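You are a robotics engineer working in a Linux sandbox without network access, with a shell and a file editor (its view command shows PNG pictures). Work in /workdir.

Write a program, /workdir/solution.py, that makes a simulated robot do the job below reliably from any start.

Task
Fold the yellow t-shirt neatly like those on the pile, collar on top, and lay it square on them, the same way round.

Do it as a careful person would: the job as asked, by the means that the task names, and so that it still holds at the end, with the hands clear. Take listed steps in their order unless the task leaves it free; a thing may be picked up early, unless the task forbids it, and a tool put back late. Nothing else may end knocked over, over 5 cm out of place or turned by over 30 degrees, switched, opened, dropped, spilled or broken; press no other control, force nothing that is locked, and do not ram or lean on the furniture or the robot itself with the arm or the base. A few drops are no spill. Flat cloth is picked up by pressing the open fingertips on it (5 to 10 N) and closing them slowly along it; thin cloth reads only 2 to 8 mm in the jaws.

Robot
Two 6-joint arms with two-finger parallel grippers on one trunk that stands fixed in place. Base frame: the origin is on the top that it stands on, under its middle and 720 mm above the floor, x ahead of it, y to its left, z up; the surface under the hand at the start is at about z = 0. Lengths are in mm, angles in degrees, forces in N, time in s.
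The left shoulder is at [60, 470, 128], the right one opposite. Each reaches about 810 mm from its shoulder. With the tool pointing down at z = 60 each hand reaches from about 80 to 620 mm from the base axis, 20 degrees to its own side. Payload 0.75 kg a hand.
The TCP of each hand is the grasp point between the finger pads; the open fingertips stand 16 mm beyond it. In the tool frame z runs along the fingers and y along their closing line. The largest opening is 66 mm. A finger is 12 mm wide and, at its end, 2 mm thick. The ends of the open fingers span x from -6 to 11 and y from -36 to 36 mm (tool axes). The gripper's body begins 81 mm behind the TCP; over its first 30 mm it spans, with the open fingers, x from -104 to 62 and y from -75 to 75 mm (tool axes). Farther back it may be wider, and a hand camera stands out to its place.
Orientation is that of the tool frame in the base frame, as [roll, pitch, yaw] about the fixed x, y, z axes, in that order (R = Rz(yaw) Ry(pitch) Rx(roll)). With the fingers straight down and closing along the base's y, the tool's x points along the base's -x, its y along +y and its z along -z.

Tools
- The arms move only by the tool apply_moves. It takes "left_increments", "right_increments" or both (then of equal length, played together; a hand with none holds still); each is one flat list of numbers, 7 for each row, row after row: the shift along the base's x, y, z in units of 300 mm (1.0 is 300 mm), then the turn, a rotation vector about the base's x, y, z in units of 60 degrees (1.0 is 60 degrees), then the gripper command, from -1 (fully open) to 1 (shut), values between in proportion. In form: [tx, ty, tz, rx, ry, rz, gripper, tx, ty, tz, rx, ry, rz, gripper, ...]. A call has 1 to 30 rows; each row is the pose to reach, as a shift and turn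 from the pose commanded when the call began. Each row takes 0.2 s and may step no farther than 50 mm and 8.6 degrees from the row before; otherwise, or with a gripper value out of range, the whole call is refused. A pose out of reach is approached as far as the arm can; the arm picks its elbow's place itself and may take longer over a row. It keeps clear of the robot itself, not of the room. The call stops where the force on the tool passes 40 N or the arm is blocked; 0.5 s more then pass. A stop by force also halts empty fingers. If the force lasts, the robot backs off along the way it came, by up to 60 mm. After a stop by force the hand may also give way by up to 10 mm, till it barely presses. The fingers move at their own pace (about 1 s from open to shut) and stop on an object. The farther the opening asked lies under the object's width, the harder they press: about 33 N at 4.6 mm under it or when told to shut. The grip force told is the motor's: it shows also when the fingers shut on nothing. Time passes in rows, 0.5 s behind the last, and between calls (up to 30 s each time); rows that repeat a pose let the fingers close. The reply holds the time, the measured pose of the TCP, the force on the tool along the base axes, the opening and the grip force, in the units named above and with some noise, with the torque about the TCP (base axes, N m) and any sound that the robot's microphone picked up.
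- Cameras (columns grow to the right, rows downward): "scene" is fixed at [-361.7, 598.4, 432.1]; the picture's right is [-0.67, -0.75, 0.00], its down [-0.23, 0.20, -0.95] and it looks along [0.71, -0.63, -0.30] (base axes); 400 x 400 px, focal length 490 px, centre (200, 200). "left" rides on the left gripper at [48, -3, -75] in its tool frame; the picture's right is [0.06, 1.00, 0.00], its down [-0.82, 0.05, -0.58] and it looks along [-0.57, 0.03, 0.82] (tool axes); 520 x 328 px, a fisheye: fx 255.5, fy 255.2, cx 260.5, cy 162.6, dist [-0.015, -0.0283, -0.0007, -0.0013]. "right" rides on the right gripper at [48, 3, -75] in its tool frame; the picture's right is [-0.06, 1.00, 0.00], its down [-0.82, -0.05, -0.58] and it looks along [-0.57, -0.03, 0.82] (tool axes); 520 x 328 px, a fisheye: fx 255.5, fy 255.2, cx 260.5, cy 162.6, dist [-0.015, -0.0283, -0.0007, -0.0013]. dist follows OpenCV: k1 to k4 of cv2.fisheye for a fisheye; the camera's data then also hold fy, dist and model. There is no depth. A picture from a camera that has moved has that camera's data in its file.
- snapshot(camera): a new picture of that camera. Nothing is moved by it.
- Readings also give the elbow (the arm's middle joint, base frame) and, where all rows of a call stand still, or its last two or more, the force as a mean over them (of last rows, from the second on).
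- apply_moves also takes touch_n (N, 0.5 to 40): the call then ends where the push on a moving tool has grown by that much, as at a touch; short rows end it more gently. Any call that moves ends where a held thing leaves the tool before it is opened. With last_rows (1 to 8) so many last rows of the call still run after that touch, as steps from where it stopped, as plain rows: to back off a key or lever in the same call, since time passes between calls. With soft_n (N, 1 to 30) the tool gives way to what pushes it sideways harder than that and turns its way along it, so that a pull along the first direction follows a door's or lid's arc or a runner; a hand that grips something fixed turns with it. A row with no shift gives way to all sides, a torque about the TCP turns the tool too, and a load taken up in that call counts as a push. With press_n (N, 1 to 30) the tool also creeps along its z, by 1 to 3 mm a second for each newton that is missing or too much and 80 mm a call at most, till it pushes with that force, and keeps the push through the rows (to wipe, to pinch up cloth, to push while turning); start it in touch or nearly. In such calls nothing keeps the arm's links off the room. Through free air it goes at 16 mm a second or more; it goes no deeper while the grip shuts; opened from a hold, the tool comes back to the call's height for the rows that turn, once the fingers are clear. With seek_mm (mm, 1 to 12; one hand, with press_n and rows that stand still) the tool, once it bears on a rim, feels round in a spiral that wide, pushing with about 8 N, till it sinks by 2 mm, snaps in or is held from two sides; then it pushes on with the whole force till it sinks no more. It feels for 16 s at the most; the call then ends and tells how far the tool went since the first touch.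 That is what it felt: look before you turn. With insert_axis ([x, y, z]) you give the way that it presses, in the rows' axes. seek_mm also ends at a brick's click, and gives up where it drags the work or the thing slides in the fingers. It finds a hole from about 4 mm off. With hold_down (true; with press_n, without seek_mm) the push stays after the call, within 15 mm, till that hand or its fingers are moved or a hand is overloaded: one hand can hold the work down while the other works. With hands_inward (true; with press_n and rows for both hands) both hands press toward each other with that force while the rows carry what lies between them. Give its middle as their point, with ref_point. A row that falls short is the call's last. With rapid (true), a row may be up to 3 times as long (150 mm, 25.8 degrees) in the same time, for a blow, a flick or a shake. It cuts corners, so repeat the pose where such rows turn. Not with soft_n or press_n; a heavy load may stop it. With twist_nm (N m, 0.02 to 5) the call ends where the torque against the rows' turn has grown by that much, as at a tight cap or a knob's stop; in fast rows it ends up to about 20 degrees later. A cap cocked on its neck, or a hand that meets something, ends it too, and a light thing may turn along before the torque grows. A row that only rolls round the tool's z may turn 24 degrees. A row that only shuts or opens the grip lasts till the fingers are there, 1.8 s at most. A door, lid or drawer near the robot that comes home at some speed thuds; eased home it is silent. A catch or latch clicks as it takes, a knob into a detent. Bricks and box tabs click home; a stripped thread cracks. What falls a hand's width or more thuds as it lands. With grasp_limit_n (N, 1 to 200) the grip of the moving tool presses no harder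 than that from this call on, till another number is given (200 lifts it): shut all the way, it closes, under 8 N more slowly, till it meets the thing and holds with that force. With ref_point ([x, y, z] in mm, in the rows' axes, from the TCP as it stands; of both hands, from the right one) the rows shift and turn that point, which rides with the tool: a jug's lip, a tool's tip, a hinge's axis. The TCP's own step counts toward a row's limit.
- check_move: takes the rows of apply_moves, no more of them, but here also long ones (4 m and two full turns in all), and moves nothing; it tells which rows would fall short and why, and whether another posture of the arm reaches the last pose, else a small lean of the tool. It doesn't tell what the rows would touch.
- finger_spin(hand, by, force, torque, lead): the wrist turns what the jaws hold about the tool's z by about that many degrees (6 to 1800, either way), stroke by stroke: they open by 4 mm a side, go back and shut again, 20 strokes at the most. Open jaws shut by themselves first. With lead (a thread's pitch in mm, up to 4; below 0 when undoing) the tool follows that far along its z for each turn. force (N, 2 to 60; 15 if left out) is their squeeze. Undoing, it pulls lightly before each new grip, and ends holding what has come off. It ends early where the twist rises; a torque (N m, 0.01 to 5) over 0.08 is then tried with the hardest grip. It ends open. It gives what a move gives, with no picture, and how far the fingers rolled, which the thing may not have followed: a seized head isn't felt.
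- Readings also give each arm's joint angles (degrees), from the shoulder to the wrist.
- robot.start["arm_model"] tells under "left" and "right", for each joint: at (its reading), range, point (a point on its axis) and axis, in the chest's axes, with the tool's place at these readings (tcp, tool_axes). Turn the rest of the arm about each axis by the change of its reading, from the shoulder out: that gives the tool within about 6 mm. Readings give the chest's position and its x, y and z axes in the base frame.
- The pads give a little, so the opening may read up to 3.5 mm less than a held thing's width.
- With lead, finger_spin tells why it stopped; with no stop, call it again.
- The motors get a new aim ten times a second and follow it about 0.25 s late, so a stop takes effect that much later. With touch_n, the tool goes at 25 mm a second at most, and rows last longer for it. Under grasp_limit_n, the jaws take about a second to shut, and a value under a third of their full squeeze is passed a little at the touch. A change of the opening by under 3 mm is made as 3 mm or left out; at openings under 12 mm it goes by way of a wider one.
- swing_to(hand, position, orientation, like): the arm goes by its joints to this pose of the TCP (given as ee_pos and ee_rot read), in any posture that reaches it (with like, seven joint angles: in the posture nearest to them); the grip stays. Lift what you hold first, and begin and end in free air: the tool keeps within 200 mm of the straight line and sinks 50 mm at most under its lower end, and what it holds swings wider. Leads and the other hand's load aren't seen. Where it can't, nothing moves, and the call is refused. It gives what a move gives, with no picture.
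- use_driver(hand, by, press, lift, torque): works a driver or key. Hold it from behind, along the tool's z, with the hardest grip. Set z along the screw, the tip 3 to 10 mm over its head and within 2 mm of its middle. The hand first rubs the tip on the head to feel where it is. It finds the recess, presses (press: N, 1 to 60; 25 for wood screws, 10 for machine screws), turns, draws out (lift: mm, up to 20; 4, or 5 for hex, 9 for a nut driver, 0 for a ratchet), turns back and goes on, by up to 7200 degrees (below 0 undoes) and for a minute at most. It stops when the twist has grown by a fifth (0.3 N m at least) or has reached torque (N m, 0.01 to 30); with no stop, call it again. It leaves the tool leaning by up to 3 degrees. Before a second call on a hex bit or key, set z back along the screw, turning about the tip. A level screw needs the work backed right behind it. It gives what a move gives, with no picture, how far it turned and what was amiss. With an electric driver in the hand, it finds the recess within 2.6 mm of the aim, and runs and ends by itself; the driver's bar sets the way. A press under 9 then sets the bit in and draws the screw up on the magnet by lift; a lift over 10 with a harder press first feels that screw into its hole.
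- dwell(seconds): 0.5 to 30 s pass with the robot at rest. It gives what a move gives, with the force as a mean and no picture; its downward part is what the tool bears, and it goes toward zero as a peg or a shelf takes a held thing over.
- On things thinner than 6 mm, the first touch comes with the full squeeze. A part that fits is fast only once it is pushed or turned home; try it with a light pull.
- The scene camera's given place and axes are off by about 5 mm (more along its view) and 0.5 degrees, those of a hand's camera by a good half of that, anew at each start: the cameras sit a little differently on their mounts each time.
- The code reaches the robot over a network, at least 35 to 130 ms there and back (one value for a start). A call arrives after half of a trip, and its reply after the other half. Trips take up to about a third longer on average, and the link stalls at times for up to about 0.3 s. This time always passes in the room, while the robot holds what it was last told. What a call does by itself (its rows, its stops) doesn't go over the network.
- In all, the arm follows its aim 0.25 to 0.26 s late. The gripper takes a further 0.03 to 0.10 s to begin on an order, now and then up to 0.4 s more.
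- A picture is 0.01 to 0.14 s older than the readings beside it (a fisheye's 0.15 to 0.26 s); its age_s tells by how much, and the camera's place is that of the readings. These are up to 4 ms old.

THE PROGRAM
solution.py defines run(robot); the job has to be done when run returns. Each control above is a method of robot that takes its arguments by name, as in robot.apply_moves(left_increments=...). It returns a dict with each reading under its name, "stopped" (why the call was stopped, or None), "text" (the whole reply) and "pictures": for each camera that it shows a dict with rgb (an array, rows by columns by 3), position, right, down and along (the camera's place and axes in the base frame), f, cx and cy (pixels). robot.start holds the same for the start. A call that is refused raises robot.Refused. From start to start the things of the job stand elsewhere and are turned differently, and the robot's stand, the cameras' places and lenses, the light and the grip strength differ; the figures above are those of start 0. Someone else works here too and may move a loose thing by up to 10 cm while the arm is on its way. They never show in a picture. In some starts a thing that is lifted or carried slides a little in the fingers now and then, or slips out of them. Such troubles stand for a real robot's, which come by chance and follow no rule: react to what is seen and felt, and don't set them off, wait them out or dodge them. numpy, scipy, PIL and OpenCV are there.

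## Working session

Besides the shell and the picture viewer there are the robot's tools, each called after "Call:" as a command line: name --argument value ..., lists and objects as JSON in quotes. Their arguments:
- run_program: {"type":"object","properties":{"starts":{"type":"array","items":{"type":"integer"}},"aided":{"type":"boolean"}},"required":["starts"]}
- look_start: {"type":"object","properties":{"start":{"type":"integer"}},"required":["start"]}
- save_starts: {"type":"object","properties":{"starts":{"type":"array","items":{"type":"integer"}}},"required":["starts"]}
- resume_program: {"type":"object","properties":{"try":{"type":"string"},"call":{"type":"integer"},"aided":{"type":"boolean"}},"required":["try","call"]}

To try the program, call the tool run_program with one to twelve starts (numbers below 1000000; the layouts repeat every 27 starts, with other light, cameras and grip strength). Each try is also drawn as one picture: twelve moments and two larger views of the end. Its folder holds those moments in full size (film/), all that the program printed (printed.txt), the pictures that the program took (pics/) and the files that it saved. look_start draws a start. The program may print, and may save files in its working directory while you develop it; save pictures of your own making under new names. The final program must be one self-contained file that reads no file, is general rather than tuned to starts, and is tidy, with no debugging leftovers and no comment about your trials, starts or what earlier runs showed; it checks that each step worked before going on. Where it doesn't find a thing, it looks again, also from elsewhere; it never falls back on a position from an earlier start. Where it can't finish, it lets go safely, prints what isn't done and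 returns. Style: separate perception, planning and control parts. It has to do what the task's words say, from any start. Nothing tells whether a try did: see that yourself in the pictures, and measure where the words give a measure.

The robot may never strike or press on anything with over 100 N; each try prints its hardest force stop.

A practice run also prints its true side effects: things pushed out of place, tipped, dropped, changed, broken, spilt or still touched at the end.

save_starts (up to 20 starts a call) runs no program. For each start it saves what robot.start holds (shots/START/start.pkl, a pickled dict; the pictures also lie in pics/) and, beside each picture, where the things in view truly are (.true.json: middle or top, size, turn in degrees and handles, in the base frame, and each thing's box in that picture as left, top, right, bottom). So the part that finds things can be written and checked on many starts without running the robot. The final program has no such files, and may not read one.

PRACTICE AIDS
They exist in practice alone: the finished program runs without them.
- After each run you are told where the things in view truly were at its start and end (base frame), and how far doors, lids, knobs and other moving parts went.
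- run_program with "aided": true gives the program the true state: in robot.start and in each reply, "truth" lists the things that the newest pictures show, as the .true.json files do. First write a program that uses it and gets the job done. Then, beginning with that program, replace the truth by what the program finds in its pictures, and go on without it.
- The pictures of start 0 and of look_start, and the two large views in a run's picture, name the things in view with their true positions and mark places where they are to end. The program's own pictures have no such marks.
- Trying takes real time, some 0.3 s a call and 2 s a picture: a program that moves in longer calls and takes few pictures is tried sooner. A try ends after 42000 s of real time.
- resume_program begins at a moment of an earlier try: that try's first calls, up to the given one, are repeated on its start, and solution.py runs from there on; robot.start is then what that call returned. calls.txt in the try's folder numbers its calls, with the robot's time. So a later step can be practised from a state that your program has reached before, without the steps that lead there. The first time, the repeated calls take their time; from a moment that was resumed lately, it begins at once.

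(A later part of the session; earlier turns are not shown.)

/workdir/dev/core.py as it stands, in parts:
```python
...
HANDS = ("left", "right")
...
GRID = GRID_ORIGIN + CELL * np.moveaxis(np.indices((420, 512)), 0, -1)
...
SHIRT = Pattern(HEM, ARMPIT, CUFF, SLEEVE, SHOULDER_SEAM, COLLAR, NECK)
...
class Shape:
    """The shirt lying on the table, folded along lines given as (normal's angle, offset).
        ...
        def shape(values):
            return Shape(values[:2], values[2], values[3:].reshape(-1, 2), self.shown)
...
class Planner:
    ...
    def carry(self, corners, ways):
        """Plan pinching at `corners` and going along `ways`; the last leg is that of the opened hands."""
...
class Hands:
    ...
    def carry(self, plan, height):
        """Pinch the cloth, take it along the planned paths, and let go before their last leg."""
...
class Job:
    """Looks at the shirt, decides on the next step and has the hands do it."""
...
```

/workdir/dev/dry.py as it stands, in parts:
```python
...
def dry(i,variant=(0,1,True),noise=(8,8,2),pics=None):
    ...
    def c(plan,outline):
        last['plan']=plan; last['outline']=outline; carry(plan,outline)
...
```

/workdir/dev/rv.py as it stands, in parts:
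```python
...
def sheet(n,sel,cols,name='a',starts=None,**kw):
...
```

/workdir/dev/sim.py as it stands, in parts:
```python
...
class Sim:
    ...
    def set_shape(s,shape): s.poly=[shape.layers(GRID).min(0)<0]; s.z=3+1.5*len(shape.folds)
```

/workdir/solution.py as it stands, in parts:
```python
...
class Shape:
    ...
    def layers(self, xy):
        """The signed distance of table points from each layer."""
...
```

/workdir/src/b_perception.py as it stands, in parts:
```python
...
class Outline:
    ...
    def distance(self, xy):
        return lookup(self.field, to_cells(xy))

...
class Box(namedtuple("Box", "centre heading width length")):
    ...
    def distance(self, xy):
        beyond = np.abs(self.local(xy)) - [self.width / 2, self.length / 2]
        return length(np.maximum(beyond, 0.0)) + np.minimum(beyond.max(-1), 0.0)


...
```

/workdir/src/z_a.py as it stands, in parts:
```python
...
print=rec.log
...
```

```bash
cd /workdir && cat src/e_control.py src/f_job.py src/z_a.py
```

```text
# ---------------------------------------------------------------------------
# Control
# ---------------------------------------------------------------------------

# Camera stations of both hands: fingertips, outward lean, spin.
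LOOK = [(((420, 200, 370), 25, 160), ((420, -150, 350), 28, 160)),
        (((220, 190, 300), 15, 150), ((170, -200, 310), 15, 150)),
        (((440, 100, 360), 35, 125), ((440, -120, 370), 35, 125))]
LOOK_AGAIN = [(((330, 120, 360), 25, 160), ((330, -150, 350), 25, 160)),
              (((400, 200, 280), 0, 90), ((400, -170, 280), 0, 90)),
              (((200, 290, 240), 0, 95), ((190, -290, 260), 0, 95))]
SURVEY = [(((420, 130, 180), 35, 90), ((420, -150, 180), 35, 90)),
          (((400, 200, 200), 0, 0), ((400, -170, 200), 0, 0)),
          (((410, 190, 250), 10, -80), ((410, -170, 250), 10, -80))]

ROW_SHIFT, ROW_TURN, CALL_ROWS = 46.0, 8.0, 30
PINCH_OPENING = 46.0
HOLDING_WIDTH = 1.0


def tcp(links):
    return links.tip - TCP_TO_TIP * links.tool[..., 2]


def subdivided(rows, parts):
    steps = np.arange((len(rows) - 1) * parts + 1) / parts
    return np.stack([np.interp(steps, np.arange(len(rows)), column) for column in rows.T], -1)


def press_depth(hand, point):
    """How far to aim under the cloth for a push of some 8 N: the arm is softer the farther it reaches."""
    return np.clip(length(point[:2] - SHOULDER[hand][:2]) / 100.0, 2.5, 7.0)


class Hands:
    """Moves both arms along joint paths, pinches and releases, and takes pictures."""

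    def __init__(self, robot, room):
        self.robot, self.room, self.reading = robot, room, robot.start
        self.arms = {hand: Arm(hand) for hand in HANDS}
        self.planner = Planner(self.arms, room)
        self.aims = {hand: self.joints(hand) for hand in HANDS}
        self.openings = dict.fromkeys(HANDS, FULL_OPENING)
        self.adrift = set(HANDS)
        self.fingers = {}

    def joints(self, hand):
        mirror = -SIDE[hand]
        return np.delete(self.reading[hand + "_joint angles"], 2) * [mirror, 1, 1, mirror, 1, mirror]

    def tip(self, hand):
        return self.arms[hand].links(self.joints(hand)).tip

    def holding(self, hand):
        return self.reading[hand + "_grip_width"] > HOLDING_WIDTH

    def play(self, rows):
        """Send rows of joint angles, in as many calls as they need."""
        while len(next(iter(rows.values()))):
            increments = {}
            for hand, joints in rows.items():
                origin, links = forward(hand, self.aims[hand]), forward(hand, joints[:CALL_ROWS])
                grip = np.full(len(links.tip), 1.0 - 2.0 * self.openings[hand] / FULL_OPENING)
                increments[hand] = np.c_[(tcp(links) - tcp(origin)) / 300.0,
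                                         rotation_between(origin.tool, links.tool) / 60.0, grip]
            turned = np.max([length(values[:, 3:6]) for values in increments.values()], 0) * 60.0
            count = np.argmax(np.r_[turned, 180.0] > 170.0)
            self.reading = self.robot.apply_moves(**{hand + "_increments": values[:count].ravel().tolist()
                                                     for hand, values in increments.items()})
            if self.reading["stopped"] or "out of reach" in self.reading["text"]:
                self.aims.update({hand: self.joints(hand) for hand in rows})
                self.adrift.update(rows)
                raise Setback(self.reading["stopped"] or "a hand fell short of its path")
            self.aims.update({hand: joints[count - 1] for hand, joints in rows.items()})
            rows = {hand: joints[count:] for hand, joints in rows.items()}

    def follow(self, paths, paces=ROW_SHIFT, wait_before=0, wait_after=0):
        """Go from the present aims along joint paths of equal length."""
        paths = {hand: subdivided(np.vstack([self.aims[hand], joints]), 4) for hand, joints in paths.items()}
        paces, needs = np.repeat(paces, 4) if np.ndim(paces) else paces, []
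        for hand, joints in paths.items():
            links = forward(hand, joints)
            needs += [length(np.diff(tcp(links), axis=0)) / np.minimum(paces, ROW_SHIFT),
                      length(rotation_between(links.tool[:-1], links.tool[1:])) / ROW_TURN]
        clock = np.r_[0.0, np.cumsum(np.max(needs, 0) + 1e-6)]
        ticks = np.linspace(0.0, clock[-1], int(np.ceil(clock[-1])) + 1)[1:]
        ticks = np.r_[[0.0] * wait_before, ticks, [clock[-1]] * wait_after]
        self.play({hand: np.stack([np.interp(ticks, clock, column) for column in joints.T], -1)
                   for hand, joints in paths.items()})

    def travel(self, goals, descents=None):
        """Go through free air with open hands, and let the arms come to rest."""
        paths, room_left = self.planner.travel(self.aims, goals)
        if room_left < 0.0 and len(goals) == 2:
            for order in itertools.permutations(HANDS):
                halfway = {**self.aims, order[0]: goals[order[0]]}
                if min(self.planner.travel(self.aims, {order[0]: goals[order[0]]})[1],
                       self.planner.travel(halfway, goals)[1]) > room_left:
                    self.travel({order[0]: goals[order[0]]})
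                    paths, _ = self.planner.travel(self.aims, goals)
                    break
        if descents:
            paths = {hand: np.vstack([joints, np.linspace(goals[hand], descents[hand], 5)])
                     for hand, joints in paths.items()}
        self.openings.update(dict.fromkeys(goals, FULL_OPENING))
        self.follow(paths, wait_after=3)

    def bend_elbows(self):
        """Get a stretched arm to bend the usual way: with the wrist at its limit it cannot bend the other."""
        for hand in HANDS:
            joints = self.aims[hand].copy()
            if joints[2] < 20.0:
                joints[2], joints[4] = max(joints[2], 11.2), 126.0
                self.follow({hand: np.linspace(joints, joints + [0, -15, 30, 0, 0, 0], 10)}, 20.0)

    def anchor(self):
        """Tell the robot the aims outright, where its own may have come to differ from them."""
        for hand in sorted(self.adrift):
            links = forward(hand, self.aims[hand])
            angles = Rotation.from_matrix(links.tool).as_euler("xyz", degrees=True)
            self.reading = self.robot.swing_to(hand=hand, position=tcp(links).tolist(), orientation=angles.tolist(),
                                               like=list(self.reading[hand + "_joint angles"]))
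        self.adrift.clear()

    def view(self, hand):
        return View(self.arms[hand], self.robot.snapshot(camera=hand)["pictures"][hand], self.joints(hand))

    def views(self, stations):
        views = []
        for station in stations:
            self.travel({hand: self.arms[hand].joints(*view_pose(hand, *pose)) for hand, pose in zip(HANDS, station)})
            views += [self.view(hand) for hand in HANDS]
        for view in views:
            self.fingers[view.arm.hand] = self.fingers.get(view.arm.hand, True) & ~view.open
        self.anchor()
        return views

    def pinch(self, poses, corners, height):
        """Look closely, press the open fingertips on the cloth and shut them. Returns the corrections."""
        hovers = {hand: self.arms[hand].joints(tip + HOVER * UP, tool) for hand, (tip, tool) in poses.items()}
        self.travel({hand: joints - [0, 8, 0, 0, 0, 0] for hand, joints in hovers.items()}, hovers)
        shifts, lags, goals, depths = {}, {}, {}, {}
        for hand, (tip, _) in poses.items():
            spot = close_look(self.view(hand), self.fingers[hand], corners[hand], height)
            shifts[hand], depths[hand] = at_height(spot - tip[:2], 0.0), press_depth(hand, tip)
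            lags[hand] = self.tip(hand) - (tip + HOVER * UP)
            goals[hand] = tip + shifts[hand] - lags[hand] - depths[hand] * UP
        self.openings.update(dict.fromkeys(poses, PINCH_OPENING))
        heights, paces = np.array([25.0, 12.0, 0.0]), np.array([25.0, 13.0, 12.0])
        for _ in range(5):
            self.follow({hand: self.arms[hand].joints(goals[hand] + heights[:, None] * UP, tool)
                         for hand, (_, tool) in poses.items()}, paces)
            held_up = {hand: (self.tip(hand) - goals[hand] - lags[hand])[2] for hand in poses}
            if all(held_up[hand] > 0.55 * depths[hand] for hand in poses):
                break
            for hand in poses:
                goals[hand] = goals[hand] - (depths[hand] - held_up[hand]) * UP
            heights, paces = np.zeros(1), 12.0
        self.openings.update(dict.fromkeys(poses, 0.0))
        self.play({hand: self.aims[hand][None] for hand in poses})
        if not all(self.holding(hand) for hand in poses):
            raise Setback("the fingers caught no cloth")
        return shifts

    def carry(self, plan, height):
        """Pinch the cloth, take it along the planned paths, and let go before their last leg."""
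        poses = {hand: (path.tips[0], path.tools[0]) for hand, path in plan.paths.items()}
        shifts = self.pinch(poses, plan.corners, height)
        paths = {hand: self.arms[hand].joints(path.tips + shifts[hand], path.tools)
                 for hand, path in plan.paths.items()}
        for first, last in zip(plan.rests, plan.rests[1:]):
            releasing = last == plan.rests[-1]
            if releasing:
                self.openings.update(dict.fromkeys(paths, PINCH_OPENING))
            self.follow({hand: joints[first + 1:last + 1] for hand, joints in paths.items()},
                        plan.paces[first:last], wait_before=int(releasing))
            if not all(self.holding(hand) for hand in paths):
                raise Setback("the cloth slipped out of the fingers")

    def upright(self, hand, height):
        """Joint angles that put the hand at a height over its spot, as upright as it can stand there."""
        links = self.arms[hand].links(self.aims[hand])
        tip = at_height(links.tip[:2], height + self.room.surface(links.tip[:2], 40.0))
        toward = outward(hand, tip)
        tools = tool_axes(toward - self.aims[hand][5], Planner.LEANS[:, None] * unit(toward))
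        usable = self.planner.feasible(hand, tip, tools)
        return self.arms[hand].joints(tip, tools[usable.argmax()]) if usable.any() else self.aims[hand]

    def let_go(self):
        """Put down whatever the hands hold and lift them clear."""
        shut = [hand for hand in HANDS if self.openings[hand] == 0.0]
        high = [hand for hand in shut if self.holding(hand) and self.tip(hand)[2] > 90.0]
        if high:
            self.follow({hand: np.linspace(self.aims[hand], self.upright(hand, 70.0), 20) for hand in high})
        self.openings.update(dict.fromkeys(shut, PINCH_OPENING))
        self.follow({hand: self.aims[hand] - np.linspace(0.0, 8.0 * (self.tip(hand)[2] < 150.0), 5)[:, None]
                     * [0, 1, 0, 0, 0, 0] for hand in HANDS}, wait_before=1)


# ---------------------------------------------------------------------------
# The job
# ---------------------------------------------------------------------------

STEP_LIMIT = 24
FITS, ROUGHLY_FITS = 6.0, 16.0
FRONT_SEAM = 0.02


class Job:
    """Looks at the shirt, decides on the next step and has the hands do it."""

    FOLD_END = 1
    TWO_HANDS = True

    def __init__(self, robot):
        self.room = Room()
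        self.hands = Hands(robot, self.room)
        self.reference = self.placement = None
        self.expected = []
        self.dragged = None
        self.stacked = False

    def survey(self):
        self.hands.bend_elbows()
        views = self.hands.views(LOOK + LOOK_AGAIN + SURVEY)
        calibrate(self.hands.arms, views)
        self.reference = table_texture(views)
        self.room.walls = find_walls(views)
        self.room.pile, self.room.pile_top = find_pile(views)
        self.placement = choose_placement(self.room, self.room.pile.width)

    def views(self, stations):
        views = self.hands.views(stations)
        for view in views:
            register(view, self.reference)
        return views

    def look(self, height):
        views = self.views(LOOK)
        try:
            outline = Outline(views, height)
            if outline.hidden < 0.02:
                return outline
        except Setback:
            pass
        return Outline(views + self.views(LOOK_AGAIN), height)

    def attempt(self, outline, options):
        """Carry out the first of the options, pairs of corners and ways, that the hands can reach."""
        for corners, ways in options:
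            try:
                plan = self.hands.planner.carry(corners, ways)
            except Unreachable:
                continue
            self.hands.carry(plan, outline.height)
            return corners, ways
        raise Unreachable("the hands cannot reach the shirt as it lies")

    def drag(self, outline):
        """Hang the shirt from one corner and trail it out on the table."""
        def awkwardness(corner):
            return corner.angle + 0.8 * abs(wrap(outward("left", outline.centre) - corner.inward))

        corners = [outline.corner_near(*corner[:2]) for corner in sorted(outline.corners(), key=awkwardness)]
        options = (({hand: corner}, {hand: dragging(self.room, corner, corner.inward + 180.0 + swerve, more)})
                   for hand in HANDS[:1] for corner in corners
                   for swerve in (0.0, -45.0, 45.0, -90.0, 90.0) for more in (0.0, 360.0, -360.0))
        _, ways = self.attempt(outline, options)
        self.dragged = ways["left"][-1].point

    def lay_by_ends(self, outline, corners, gap):
        """Hold the shirt by two corners so far apart, and lay it out away from the robot."""
        starts = dict(zip(HANDS, sorted(corners, key=lambda corner: -corner.point[1])))
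        pile_side = max(self.room.pile.place([side * self.room.pile.width / 2, self.room.pile.length / 2])[1]
                        for side in (1, -1))
        middle = np.array([min(self.room.wall_distance(np.array([300.0, 0.0])) + 225.0, 590.0),
                           np.clip(pile_side + 185.0, 70.0, 130.0)])
        ends = {hand: Corner(middle + [0.0, SIDE[hand] * gap / 2], -105.0 * SIDE[hand], 90.0) for hand in HANDS}
        self.attempt(outline, ((starts, laying(self.room, starts, ends, 0.0, SLEEVE_HANG, drag))
                               for drag in (90.0, 40.0, 0.0)))

    def lay_by_hem(self, outline, shape, corners, turn_over):
        """Hold the shirt by its hem corners, and lay it flat in its place."""
        frame, gap = self.placement.frame, length(corners[0].point - corners[1].point) - 2.0
        ends = [Corner(frame.place([side * gap / 2, HEM[1] + 10.0]), frame.heading + 45.0 * side, 90.0)
                for side in (1, -1)]
        if turn_over:
            ends.reverse()
        orders = sorted(([0, 1], [1, 0]), key=lambda order: -corners[order[0]].point[1])
        pairs = [[{hand: pair[i] for hand, i in zip(HANDS, order)} for pair in (corners, ends)] for order in orders]
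        self.expected = [self.placement]
        self.attempt(outline, ((starts, laying(self.room, starts, ends, frame.heading + 180.0, HEM_HANG, drag))
                               for drag in (70.0, 45.0, 20.0, -10.0) for starts, ends in pairs))

    def spread(self, outline, dragged):
        """Take the next step toward a shirt that lies flat."""
        shape = fit_shape(outline, 1)
        try:
            if shape.misfit(outline) < ROUGHLY_FITS and dragged is None:
                hem = open_pair(shape, outline, HEM, HEM_INWARD)
                if hem and length(hem[0].point - hem[1].point) > 230.0:
                    return self.lay_by_hem(outline, shape, hem, True)
                sleeves = open_pair(shape, outline, SLEEVE, SLEEVE_INWARD)
                if sleeves:
                    return self.lay_by_ends(outline, sleeves, SLEEVE_GAP)
            if dragged is not None:
                corners = outline.corners()
                apex = min(corners, key=lambda corner: length(corner.point - dragged))
                tail = max(corners, key=lambda corner: length(corner.point - apex.point))
                ends = [outline.corner_near(*corner[:2]) for corner in (apex, tail)]
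                return self.lay_by_ends(outline, ends, min(length(ends[0].point - ends[1].point) + 10.0, SLEEVE_GAP))
        except Unreachable:
            pass
        self.drag(outline)

    def fold_side(self, outline, shape, side):
        corners = {"left": shape.corner(SLEEVE, SLEEVE_INWARD, side), "right": shape.corner(HEM, HEM_INWARD, side)}
        if outline.distance(shape.place((SLEEVE + ARMPIT) / 2 * [side, 1])) > 0.0:
            corners["left"] = shape.corner(SHOULDER_SEAM, 205.0, side)
        corners = {hand: outline.corner_near(*corner[:2]) for hand, corner in corners.items()}
        fold = (90.0 - 90.0 * side, self.room.pile.width / 2 + 2.0)
        ways = {hand: folding(corner.point, shape.frame.place(folded(shape.frame.local(corner.point), [fold])), 3.0)
                for hand, corner in corners.items()}
        self.expected = [shape.folded_along(fold), shape]
        self.attempt(outline, [(corners, ways)])

    def end_corners(self, outline, box, end):
        """The two corners at one end of a folded shirt, keyed by the side they are on."""
        return {side: outline.corner_near(box.place([side * box.width / 2, end * box.length / 2]),
                                          box.heading + 180.0 * (end > 0) + 45.0 * side * -end)
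                for side in (1, -1)}

    def fold_half(self, outline, shape):
        box = Box.around(outline.points, shape.frame.heading)
        starts, ends = self.end_corners(outline, box, self.FOLD_END), self.end_corners(outline, box, -self.FOLD_END)
        options = []
        for side in (1, -1):
            sides = {"left": side, "right": -side}
            options.append(({hand: starts[side] for hand, side in sides.items()},
                            {hand: folding(starts[side].point, ends[side].point, 6.0)
                             for hand, side in sides.items()}))
        half = (90.0 * self.FOLD_END, -7.0 * self.FOLD_END)
        self.expected = [shape.folded_along(half), shape]
        self.attempt(outline, options)

    def stack(self, outline, shape):
        box = Box.around(outline.points, shape.frame.heading + 180.0 * (self.FOLD_END > 0))
        pile = self.room.pile
        target = Box(pile.centre, pile.heading, box.width, box.length)
        options = []
        if self.TWO_HANDS:
            corners = self.end_corners(outline, box, 1)
            flip = self.FOLD_END
            starts = {"left": corners[-flip], "right": corners[flip]}
            ends = {hand: Corner(target.place(box.local(corner.point) * [flip, 1]),
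                                 target.heading + flip * wrap(corner.inward - box.heading), 90.0)
                    for hand, corner in starts.items()}
            hang = box.length / 2 + np.mean([box.local(corner.point)[1] for corner in starts.values()])
            options += [(starts, laying(self.room, starts, ends, target.heading, hang, drag)) for drag in (15.0, -10.0)]
        along = np.arange(box.length / 2, 0.0, -1.0)
        neck = along[np.argmax(outline.distance(box.place(np.c_[0 * along, along])) < 0)] - 12.0
        starts = {"right": Corner(box.place([0.0, neck]), box.heading + 90.0, 180.0)}
        ends = {"right": Corner(target.place([0.0, neck]), target.heading + 90.0 * self.FOLD_END, 180.0)}
        options.append((starts, laying(self.room, starts, ends, target.heading, box.length / 2 + neck, 15.0)))
        self.attempt(outline, options)
        self.stacked = True

    def recognise(self, outline):
        """The shirt's shape if it lies as expected after the last step, as before it, or flat."""
        shapes = [shape.fitted(outline) for shape in self.expected]
        shapes = [fit for fit, shape in zip(shapes, self.expected) if fit.misfit(outline) < FITS
                  and np.abs(np.subtract(fit.folds, shape.folds)).max(initial=0.0) < 25.0]
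        if shapes:
            return shapes[0]
        shape = fit_shape(outline, 0)
        shape = Shape(shape.frame.centre, shape.frame.heading).fitted(outline)
        return shape if shape.misfit(outline) < FITS else None

    def face_up(self, outline, shape):
        top = shape.frame.place([0.0, COLLAR[1]])
        return neckline_strength(outline.views, "yellow", top, shape.frame.heading, 3.0) > FRONT_SEAM

    def recover(self):
        for _ in range(3):
            try:
                return self.hands.let_go()
            except (Setback, self.hands.robot.Refused) as trouble:
                print("Setback:", trouble)

    def check_stack(self):
        outline = self.look(self.room.pile_top + 5.0)
        pile = self.room.pile
        box, seam = collar_box(outline.views, "yellow", outline.points, self.room.pile_top + 15.0)
        print("on the pile:", pile.local(box.centre), wrap(box.heading - pile.heading), box.width, box.length, seam)
        return True

    def step(self):
        """Take one step; True once the job is done."""
        if self.placement is None:
            return self.survey()
        if self.stacked:
            return self.check_stack()
        outline = self.look(3.0 + 1.5 * len(self.expected[0].folds) if self.expected else 3.0)
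        shape = self.recognise(outline)
        dragged, self.dragged, self.expected = self.dragged, None, [shape] if shape else []
        if shape is None:
            self.spread(outline, dragged)
        elif not shape.folds and self.face_up(outline, shape):
            self.lay_by_hem(outline, shape, open_pair(shape, outline, HEM, HEM_INWARD), True)
        elif len(shape.folds) < 2:
            self.fold_side(outline, shape, 1 - 2 * len(shape.folds))
        elif len(shape.folds) == 2:
            self.fold_half(outline, shape)
        else:
            self.stack(outline, shape)



def run(robot):
    job = Job(robot)
    for _ in range(STEP_LIMIT):
        try:
            if job.step():
                print("The yellow t-shirt lies folded on the pile.")
                return
        except (Setback, robot.Refused) as trouble:
            print("Setback:", trouble)
            job.recover()
    print("Not done: the yellow t-shirt does not lie neatly folded on the pile.")

import sys; sys.path.insert(0,'/workdir/dev')
import rec,time,traceback
print=rec.log
STARTS=[0,2,3,4,5,6,10,15,17,21,22,1]
FITS=8.0
class Dev(Job):
    def hem_under(self,outline,apex):
        mine=Job.hem_under(self,outline,apex); oc=np.array(self.hands.robot.Y['own_corners'])[:,:2]
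        i=2+int(np.argmin(length(oc[2:]-apex.point))); h=oc[3-i]
        best=min(outline.corners(),key=lambda c:length(c.point-h))
        print('apex is',i,length(oc[i]-apex.point).round(),'true hem',h,'nearest corner',best,'mine',mine)
        return best if length(best.point-h)<30 and length(oc[i]-apex.point)<60 else None
    def recognise(self,outline):
        for e in self.expected:
            f=e.fitted(outline); print(' expected misfit',round(e.misfit(outline),1),'->',round(f.misfit(outline),1),f.frame,np.array(f.folds).ravel())
        s=Job.recognise(self,outline); print(' truth',self.hands.robot.Y)
        if s: print(' shape',round(s.misfit(outline),1),s.frame,np.array(s.folds).ravel())
        return s
    def face_up(self,outline,shape):
        print(' seam',neckline_strength(outline.views,"yellow",shape.frame.place([0.0,COLLAR[1]]),shape.frame.heading,3.0))
        oc=np.array(self.hands.robot.Y['own_corners'])[:,:2]
        return shape.frame.local(oc[0])[0]<0
    def look(self,height):
        o=Job.look(self,height)
        rec.dump(dict(kind='look',n=self.hands.robot.n,height=height,nviews=len(o.views),play=[v.play for v in o.views],errors={h:a.errors for h,a in self.hands.arms.items()},points=o.points,truth=self.hands.robot.Y,pile=tuple(self.room.pile),top=self.room.pile_top,walls=self.room.walls))
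        return o
    def check_stack(self):
        p=self.room.pile.centre
        self.views([(((330,60,330),10,150),((p[0]+110,p[1],300),0,160)),(((330,60,330),10,150),((p[0]+140,p[1]+20,230),0,150))])
        return Job.check_stack(self)
def traced(name):
    f=getattr(Job,name)
    def g(self,*a,**k):
        print('STEP',name,'call',self.hands.robot.n,'real',round(time.time()-self.hands.robot.t0)); self.hands.robot.tag=name; return f(self,*a,**k)
    setattr(Job,name,g)
for name in('drag','lay_by_side','lay_by_ends','fold_side','fold_half','stack'): traced(name)
_carry=Hands.carry
def carry(self,plan,outline):
    rec.dump(dict(kind='plan',n=self.robot.n,tag=self.robot.tag,paths={h:tuple(p) for h,p in plan.paths.items()},rests=plan.rests)); return _carry(self,plan,outline)
Hands.carry=carry
_shift=Outline.shift_in
def shift_in(self,*a,**k):
    s=_shift(self,*a,**k); print('  shift',s); return s
Outline.shift_in=shift_in
def run(robot):
    R=rec.Rec(robot); i=rec.layout(robot); k=STARTS.index(i) if i in STARTS else i
    Job.DRAG_TURN=[0,0,90,-90][k%4]; Job.FOLD_END,Job.TWO_HANDS=[(1,True),(1,False),(-1,True)][k%3]
    print('layout',i,Job.DRAG_TURN,Job.FOLD_END,Job.TWO_HANDS)
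    job=Dev(R)
    for n in range(11):
        if time.time()-R.t0>3600: print('out of time'); job.look(3.); break
        try:
            if job.step(): return
        except (Setback,robot.Refused) as e:
            print('SETBACK',e); job.recover()
        except Exception:
            print(traceback.format_exc()); return
```

```bash
cd /workdir && cat dev/sim.py dev/dry.py dev/rec.py dev/rv.py dev/build.py dev/ed.py dev/t1.py; ls /tmp/cal_*.pkl; ls
```

```text
"""rendering stand-in for dry runs: perfect kinematics, paper-like shirt set by the harness"""
import sys,pickle,json,time,copy; sys.path.insert(0,'/workdir/dev')
from core import *
import core
from cam import rays,tile,save
np.set_printoptions(precision=1,suppress=True,linewidth=200)
def full(h,q):
    s=-SIDE[h]; q=q*[s,1,1,s,1,s]; return list(np.insert(q,2,0.))
class Sim:
    class Refused(Exception): pass
    def __init__(s,i):
        s.start=pickle.load(open(f'/workdir/shots/{i}/start.pkl','rb'))
        arms,V,s.pile,s.top,s.walls=pickle.load(open(f'/tmp/cal_{i}.pkl','rb'))
        s.mount={v.arm.hand:v for v in V[:2]}
        s.poly=[Outline(V,3.).points]; s.z=3.; s.neck=None
        rng=np.random.default_rng(i); s.tex=blur(rng.normal(size=(700,900)),2.); s.tex/=s.tex.std()
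        s.q={h:np.delete(s.start[h+'_joint angles'],2)*[-SIDE[h],1,1,-SIDE[h],1,-SIDE[h]] for h in HANDS}
        s.cmd={h:(tcp(forward(h,s.q[h])),forward(h,s.q[h]).tool) for h in HANDS}; s.w={h:66. for h in HANDS}; s.t=0; s.arm={h:Arm(h) for h in HANDS}
        s.room=Room(); s.room.walls=s.walls; s.room.pile,s.room.pile_top=s.pile,s.top
        s.trace=[]; s.awake=0
        uv=np.moveaxis(np.mgrid[0:328,0:520],0,-1)[...,::-1]
        s.rays={h:rays({**v.picture,'right':[1,0,0],'down':[0,1,0],'along':[0,0,1]},uv) for h,v in s.mount.items()}
        s.fing={h:np.all([~v.open for v in V if v.arm.hand==h],0) for h in HANDS}
    def reply(s):
        r={'stopped':None,'text':'','time_s':round(s.t,1),'pictures':{}}
        for h in HANDS: r[h+'_joint angles']=full(h,s.q[h]); r[h+'_grip_width']=s.w[h]; r[h+'_wrist_force']=[0,0,0]; r[h+'_ee_pos']=list(tcp(forward(h,s.q[h])))
        return r
    def apply_moves(s,**a):
        M={h:np.array(a[h+'_increments']).reshape(-1,7) for h in HANDS if h+'_increments' in a}
        n=len(next(iter(M.values()))); assert 1<=n<=30 and all(len(m)==n for m in M.values()); o=dict(s.cmd)
        worst=99; mg=99
        for k in range(n):
            for h,m in M.items():
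                p=o[h][0]+m[k,:3]*300; R=rotation(m[k,3:6]*60)@o[h][1]
                assert length(p-s.cmd[h][0])<50 and length(rotation_between(s.cmd[h][1],R))<8.6,(length(p-s.cmd[h][0]),length(rotation_between(s.cmd[h][1],R)))
                assert -1<=m[k,6]<=1
                s.cmd[h]=(p,R); tip=p+16*R[:,2]; tip[2]=max(tip[2],s.room.surface(tip[:2])-1)
                s.q[h]=inverse(h,tip,R); w=33*(1-m[k,6]); s.w[h]=max(w,4.)
                if s.t>3: mg=min(mg,joint_margin(s.q[h]))
            B=[balls(forward(h,s.q[h])) for h in HANDS]
            worst=min(worst,gap_between(*B),*(s.room.clearance(b)+10 for b in B))
            s.trace.append((s.t,{h:forward(h,s.q[h]) for h in HANDS},dict(s.w)))
        dt=.2*n+.6; s.t+=dt
        if min(s.w.values())<60: s.awake+=dt
        if worst<0 or mg<-3: print(f'   !! t={s.t:.1f} clearance {worst:.0f} margin {mg:.0f}')
        return s.reply()
    def swing_to(s,**a): s.t+=1; return s.reply()
    def snapshot(s,camera):
        if camera=='scene': return {'pictures':{}}
        v=s.mount[camera]; rd=forward(camera,s.q[camera]); tr=s.arm[camera].links(s.q[camera])
        pic={**v.picture,'position':rd.tip+rd.tool@v.mount_place}
        pic['right'],pic['down'],pic['along']=v.mount_axes@rd.tool.T
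        P=tr.tip+tr.tool@v.mount_place; D=s.rays[camera]@(v.mount_axes@tr.tool.T); D[...,2]=np.minimum(D[...,2],-1e-3)
        at=lambda z:(P+D*((z-P[2])/D[...,2])[...,None])[...,:2]
        G=at(0); im=np.array([110,150,120.])*(1+.03*lookup(s.tex,(G+[400,900])/2))[...,None]
        im[(s.room.wall_distance(G[::4,::4])<0).repeat(4,0).repeat(4,1)]=200
        def neck(B,G,top):
            L=B.local(G); return (np.abs(L[...,0])<50)&(np.abs(L[...,1]-top+62-42*np.abs(L[...,0]/58)**2.6)<2.5)
        G=at(s.top-10); im[s.pile.distance(G)<0]=[200,90,80]; G=at(s.top); im[neck(s.pile,G,s.pile.length/2)]=[150,65,60]
        m=np.zeros((420,512),np.uint8)
        for p in s.poly:
            cv2.fillPoly(m,[(to_cells(p)[:,::-1]*16).astype(np.int32)],1,shift=4) if p.dtype!=bool else np.copyto(m,1,where=p)
        G=at(s.z); im[lookup(m.astype(float),to_cells(G))>.5]=[215,165,50]
        if s.neck is not None: im[neck(s.neck,at(s.z+10),s.neck.length/2)]=[160,120,35]
        im[s.fing[camera]]=45
        pic['rgb']=np.clip(im+np.random.normal(0,1.5,im.shape),0,255).astype(np.uint8); s.t+=.1
        return {'pictures':{camera:pic}}
    def set_shape(s,shape): s.poly=[shape.layers(GRID).min(0)<0]; s.z=3+1.5*len(shape.folds)
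from sim import *
from t1 import mosaic,px
import traceback
def dry(i,variant=(0,1,True),noise=(8,8,2),pics=None):
    R=Sim(i); rng=np.random.default_rng(i)
    Job.DRAG_TURN,Job.FOLD_END,Job.TWO_HANDS=variant
    job=Job(R); last={}
    for name in ('drag','lay_by_side','lay_by_ends','fold_side','fold_half','stack'):
        def wrapit(name,f):
            def g(*a,**k):
                last['name']=name; return f(*a,**k)
            setattr(job,name,g)
        wrapit(name,getattr(job,name))
    carry=job.hands.carry
    def c(plan,outline):
        last['plan']=plan; last['outline']=outline; carry(plan,outline)
    job.hands.carry=c
    for k in range(9):
        t=time.time(); t0,a0=R.t,R.awake; last.clear()
        try: done=job.step()
        except Setback as e: print(i,'setback',last.get('name'),e); break
        n=last.get('name')
        if 'plan' in last:
            d=''
            for h,p in last['plan'].paths.items():
                q=job.hands.arms[h].joints(*p); ln=np.degrees(np.arccos(np.clip(-p.tools[:,2,2],-1,1)))
                d+=f' {h[0]} lean {ln[0]:.0f}/{ln.max():.0f}/{ln[last["plan"].rests[-2]]:.0f} spin {q[0,5]:.0f}>{q[-1,5]:.0f}'
            print(i,n,f'cpu {time.time()-t:.1f} sim {R.t-t0:.1f} awake {R.awake-a0:.1f}',d)
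            if pics is not None:
                im=mosaic(last['outline'].views,3)
                for h,p in last['plan'].paths.items():
                    col=(255,0,0) if h=='left' else (0,0,255)
                    cv2.polylines(im,[np.array([px(x[:2]) for x in p.tips])],False,col)
                    for r in last['plan'].rests[:-1]:
                        a=p.tips[r,:2]; y=p.tools[r][:2,1]; x=p.tools[r][:2,0]; cv2.line(im,px(a-23*y),px(a+23*y),(255,255,255),2); cv2.line(im,px(a),px(a+25*x),(0,0,0))
                pics.append(im[30:,60:-60])
        if n=='drag':
            a=job.dragged; tw=heading(a-[260,-10])
            R.poly=[Box(a,tw,0,0).place(np.array([[0,14],[25,-20],[60,-200],[150,-290],[30,-440],[-50,-430],[-70,-250],[-25,-20]]))]
        elif n=='lay_by_side':
            p=job.placement; R.set_shape(Shape(p.frame.centre+rng.normal(size=2)*noise[:2],p.frame.heading+rng.normal()*noise[2]))
        elif n in('fold_side','fold_half'): R.set_shape(job.expected[0])
        elif n=='stack':
            b=R.pile; R.poly=[b.place(np.array([[1,1],[1,-1],[-1,-1],[-1,1]])*[b.width/2,b.length/2])]; R.z=R.top+5; R.neck=b
        if done: break
    print(i,'total sim',round(R.t),'awake',round(R.awake))
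    return R,job
if __name__=='__main__':
    pics=[]
    dry(int(sys.argv[1]),eval(sys.argv[2]),pics=pics); save(tile(pics,3),'a')
"""practice-only recorder: wraps the robot, logs calls, pictures and truth"""
import pickle,time,json,builtins,numpy as np
np.set_printoptions(precision=1,suppress=True,linewidth=200)
def log(*a):
    with open('log.txt','a') as f: builtins.print(*a,file=f)
def dump(x):
    with open('rec.pkl','ab') as f: pickle.dump(x,f)
def load(run):
    L=[]
    with open(run+'/rec.pkl','rb') as f:
        while True:
            try: L.append(pickle.load(f))
            except EOFError: return L
def layout(robot):
    p=np.array(robot.start['left_ee_pos']+robot.start['right_ee_pos'])
    P=[pickle.load(open(f'/workdir/shots/{i}/start.pkl','rb')) for i in range(27)]
    return int(np.argmin([np.abs(np.array(s['left_ee_pos']+s['right_ee_pos'])-p).sum() for s in P]))
class Rec:
    def __init__(s,robot):
        s.r=robot; s.start=robot.start; s.Refused=robot.Refused; s.n=0; s.t0=time.time(); s.Y=None; s.tag=''; s.shut=False
    def note(s,name,a,r):
        s.n+=1
        for t in r.get('truth') or []:
            if t['name'][0]=='y': s.Y=t
        dump(dict(kind='call',n=s.n,name=name,args=a,tag=s.tag,reply={k:v for k,v in r.items() if k!='pictures' or name=='snapshot'}))
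    def __getattr__(s,name):
        def f(**a):
            t=time.time(); r=getattr(s.r,name)(**a); s.note(name,a,r)
            if name=='apply_moves':
                H=[h for h in('left','right') if h+'_increments' in a]
                g=[a[h+'_increments'][-1] for h in H]
                if max(g)>-.99 or r['stopped'] or 'reach' in r['text']:
                    log(f"  [{s.n}] t={r['time_s']} real {time.time()-t:.0f}",*[f"{h[0]} {np.array(r[h+'_ee_pos'])} F{np.array(r[h+'_wrist_force'])} w{r[h+'_grip_width']}" for h in H],r['stopped'] or '',*[f'{k}:{v}' for k,v in r.items() if 'reach' in k or 'sound' in k])
                shut=max(g)>.99
                if shut or s.shut: s.snapshot(camera='scene')
                s.shut=shut
            return r
        return f
"""viewer for recorded runs"""
import sys,glob; sys.path.insert(0,'/workdir/dev')
from core import *
import rec
from cam import tile,save
from t1 import jr
def looks(run):
    """list of (look record, views, tag of the step before, tag of the step after, plan after)"""
    L=rec.load(run); out=[]; snaps=[]; read=None; tag='start'
    for e in L:
        if e['kind']=='call':
            if e['name']=='snapshot':
                c=e['args']['camera']
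                if c!='scene': snaps.append((c,e['reply']['pictures'][c],read))
            else: read=e['reply']
        elif e['kind']=='look':
            out.append(dict(e,snaps=snaps[-e['nviews']:],before=tag,plans=[]))
        elif e['kind']=='plan':
            tag=e['tag']
            if out: out[-1]['plans'].append(e)
    return out
def views(k):
    if 'V' not in k:
        arms={h:Arm(h) for h in HANDS}
        for h in HANDS: arms[h].errors=k['errors'][h]
        k['V']=[View(arms[c],p,jr(c,r)) for c,p,r in k['snaps']]
        for v,p in zip(k['V'],k['play']): v.play=p
    return k['V']
class Top:
    def __init__(s,V,h=3,x=(80,680),y=(-250,430),res=2.,power=2):
        s.x,s.y,s.res=x,y,res
        X,Y=np.meshgrid(np.arange(x[1],x[0],-res),np.arange(y[1],y[0],-res),indexing='ij'); P=at_height(np.stack([X,Y],-1),h); acc=0;tot=0
        for v in V:
            rgb,o=v.sample(P,v.picture['rgb'],v.open); w=(v.weight(P)**power*(o>.99))[...,None]; acc=acc+rgb*w; tot=tot+w
        s.im=np.ascontiguousarray((acc/(tot+1e-30)).astype(np.uint8))
    def px(s,p): return (int(round((s.y[1]-p[1])/s.res)),int(round((s.x[1]-p[0])/s.res)))
    def truth(s,T):
        for p,t in zip(T['own_corners']+[T['neck']],'0123n'):
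            cv2.circle(s.im,s.px(p),2,(255,0,255)); cv2.putText(s.im,t,s.px(np.array(p[:2])-[0,6]),0,.4,(0,0,255))
    def text(s,t): cv2.putText(s.im,t,(3,12),0,.4,(255,255,255))
    def plan(s,e):
        for h,(tips,tools) in e['paths'].items():
            a=tips[0,:2]; y=tools[0][:2,1]; cv2.line(s.im,s.px(a-23*y),s.px(a+23*y),(255,0,0) if h=='left' else (0,0,255),1)
    def poly(s,P,col=(255,255,255),closed=True): cv2.polylines(s.im,[np.array([s.px(p) for p in P])],closed,col)
def scenes(run,lo=0,hi=999):
    return [(e['n'],e['tag'],e['reply']['pictures']['scene']['rgb']) for e in rec.load(run) if e['kind']=='call' and e['name']=='snapshot' and e['args']['camera']=='scene' and lo<=e['n']<=hi]
def runs(n): return sorted(glob.glob(f'/workdir/runs/{n:03d}_*'),key=lambda r:int(r.split('start')[1]))
def sheet(n,sel,cols,name='a',starts=None,**kw):
    ims=[]
    for r in runs(n):
        if starts and int(r.split('start')[1]) not in starts: continue
        for i,k in enumerate(looks(r)):
            if sel(i,k):
                t=Top(views(k),k['height'],**kw)
                if k['truth']: t.truth(k['truth'])
                t.text(f"{r.split('start')[1]}#{i} {k['before']}")
                for e in k['plans']: t.plan(e)
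                ims.append(t.im)
    save(tile(ims,cols),name); return len(ims)
def hovers(run):
    """(plan, hand, view, truth, look) of the close looks"""
    L=rec.load(run); out=[]; plan=None; left=[]; K=iter(looks(run))
    for e in L:
        if e['kind']=='look': k=next(K)
        elif e['kind']=='plan': plan=e; left=list(e['paths'])
        elif e['kind']=='call':
            if e['name']!='snapshot':
                read=e['reply']
                if any(v[-1]>.99 for n,v in e['args'].items() if 'increments' in n): left=[]
            elif e['args']['camera'] in left:
                h=e['args']['camera']; a=Arm(h); a.errors=k['errors'][h]; left.remove(h)
                out.append((plan,h,View(a,e['reply']['pictures'][h],jr(h,read)),k['truth'],k))
    return out
import glob,sys
src=''.join(open(f).read() for f in sorted(glob.glob('/workdir/src/[a-y]_*.py')))
open('/workdir/dev/core.py','w').write(src)
if len(sys.argv)>1:
    open('/workdir/solution.py','w').write(src+(open('/workdir/src/z_'+sys.argv[1]+'.py').read() if sys.argv[1]!='final' else ''))
def edit(p,pairs):
    p='/workdir/src/'+p; s=open(p).read()
    for a,b in pairs:
        if isinstance(a,tuple):
            i=s.index(a[0]); j=s.index(a[1],i) if a[1] else len(s); s=s[:i]+b+s[j:]
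        else:
            assert a in s,a; s=s.replace(a,b)
    open(p,'w').write(s)
import sys; sys.path.insert(0,'/workdir/dev')
from core import *
import pickle,glob,time,json
from cam import tile,save
np.set_printoptions(precision=1,suppress=True,linewidth=200)
def jr(h,r):
    q=np.array(r[h+'_joint angles'])[[0,1,3,4,5,6]]; s=-SIDE[h]; return q*[s,1,1,s,1,s]
def disp(a): return np.ascontiguousarray(a[::-1,::-1])
def px(p): c=to_cells(p); return (int(511-c[1]),int(419-c[0]))
def mosaic(views,h=0):
    P=at_height(GRID,h); acc=0;tot=0
    for v in views:
        rgb,o=v.sample(P,v.picture['rgb'],v.open); w=(v.weight(P)**2*(o>.99))[...,None]; acc=acc+rgb*w; tot=tot+w
    return disp((acc/(tot+1e-9)).astype(np.uint8))
if __name__=='__main__':
  ims=[]
  for r in sorted(glob.glob('/workdir/runs/016_*')):
    L=pickle.load(open(r+'/log.pkl','rb')); st=int(r.split('start')[1])
    arms={h:Arm(h) for h in HANDS}; t=time.time()
    V=[View(arms[e['cam']],e['pic'],jr(e['cam'],e['read'])) for e in L if e['cam']!='scene' and e['tag']=='survey']
    calibrate(arms,V); t1=time.time()-t
    pile,z=find_pile(V); n,d=find_walls(V); o=Outline(V,3.)
    T=list({(x['name'],x['centre'][2]):x for e in L for x in e['truth']}.values()); T.sort(key=lambda x:x['name'][0]!='y')
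    tp=max([x for x in T if x['name'][0]=='f'],key=lambda x:x['centre'][2])
    ref=table_texture(V); B=[View(arms[e['cam']],e['pic'],jr(e['cam'],e['read'])) for e in L if e['tag']=='back']
    for b in B: register(b,ref)
    print(st,f'{t1:.0f}s {time.time()-t:.0f}s pile err',pile.centre-tp['centre'][:2],round(pile.heading-tp['yaw']-90,1),np.array(pile[2:]),z,'wall',d[[50,95,5]],'z',arms['left'].errors[8].round(1),arms['right'].errors[8].round(1),'play',np.std([v.play for v in V],0),B[0].play)
    pickle.dump((arms,V,pile,z,(n,d)),open(f'/tmp/cal_{st}.pkl','wb'))
    im=mosaic(V,3)
    for p in o.points: cv2.circle(im,px(p),0,(255,0,255))
    for c in o.corners(): cv2.line(im,px(c.point),px(c.point+30*unit(c.inward)),(0,0,255)); cv2.putText(im,str(int(c.angle)),px(c.point-15*unit(c.inward)),0,.3,(255,255,255))
    for p in T[0]['own_corners']+[T[0]['neck']]: cv2.circle(im,px(p[:2]),2,(255,255,255))
    cv2.polylines(im,[np.array([px(p) for p in pile.place(np.array([[1,1],[1,-1],[-1,-1],[-1,1]])*[pile.width/2,pile.length/2])])],True,(255,255,0))
    ims.append(im[:,40:-40])
  save(tile(ims,4),'a')
/tmp/cal_0.pkl
/tmp/cal_10.pkl
/tmp/cal_14.pkl
/tmp/cal_15.pkl
/tmp/cal_17.pkl
/tmp/cal_2.pkl
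/tmp/cal_21.pkl
/tmp/cal_22.pkl
/tmp/cal_3.pkl
/tmp/cal_4.pkl
/tmp/cal_5.pkl
/tmp/cal_6.pkl
dev
pics
runs
shots
solution.py
src
start0
```

```bash
cd /workdir && python3 - <<'E'
import re
s=open('dev/sim.py').read()
s=s.replace("s.poly=[shape.layers(GRID).min(0)<0]","s.poly=[shape.distance(GRID,SHIRT)<0]")
open('dev/sim.py','w').write(s)
s=open('dev/dry.py').read()
s=s.replace("variant=(0,1,True)","variant=(1,True)").replace("Job.DRAG_TURN,Job.FOLD_END,Job.TWO_HANDS=variant","Job.FOLD_END,Job.TWO_HANDS=variant")
s=s.replace("'lay_by_side','lay_by_ends'","'lay_by_hem','lay_by_ends'")
s=s.replace("""    def c(plan,outline):
        last['plan']=plan; last['outline']=outline; carry(plan,outline)
""","""    def c(plan,height):
        last['plan']=plan; carry(plan,height)
    look=job.look
    def lk(h):
        last['outline']=look(h); return last['outline']
    job.look=lk
""")
s=s.replace("""        elif n=='lay_by_side':
""","""        elif n=='lay_by_ends':
            P=last['plan'].paths; a,b=[P[h].tips[-1,:2] for h in HANDS]
            R.set_shape(Shape((a+b)/2-[108,0]+rng.normal(size=2)*noise[:2],rng.normal()*noise[2],[(90,100)]))
        elif n=='lay_by_hem':
""")
s=s.replace("range(9)","range(10)")
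open('dev/dry.py','w').write(s)
E
python3 dev/build.py && cd dev && time python3 dry.py 0 "(1,True)"
```

```text
0 drag cpu 2.0 sim 31.5 awake 12.8  l lean 0/65/0 spin -28>117
0 lay_by_ends cpu 2.2 sim 32.2 awake 10.6  l lean 0/0/0 spin 119>89 r lean 0/20/15 spin -10>-72
0 lay_by_hem cpu 2.1 sim 31.4 awake 13.2  l lean 0/45/45 spin -13>143 r lean 0/85/0 spin 16>-30
0 fold_side cpu 1.8 sim 31.0 awake 6.4  l lean 0/0/0 spin 112>79 r lean 42/42/20 spin -124>-143
0 fold_side cpu 1.6 sim 27.2 awake 6.2  l lean 0/0/0 spin -96>-58 r lean 0/0/0 spin -32>-34
0 fold_half cpu 1.8 sim 26.8 awake 7.2  l lean 0/40/40 spin 71>57 r lean 42/42/30 spin 115>107
0 stack cpu 1.9 sim 33.0 awake 9.8  l lean 42/45/10 spin 155>50 r lean 14/14/0 spin -45>-116
on the pile: [0.7 0.8] -0.058795928955078125 180.6161825914596 217.8356575794042 0.12905379295453673
0 total sim 269 awake 66
real	0m29.997s
user	0m29.916s
sys	0m0.782s
```

```bash
cd /workdir/dev && python3 -c "
from rv import *
print(sheet(17,lambda i,k:k['before']=='lay_by_ends',5,'b',res=2.4))"
```

```text
34
```

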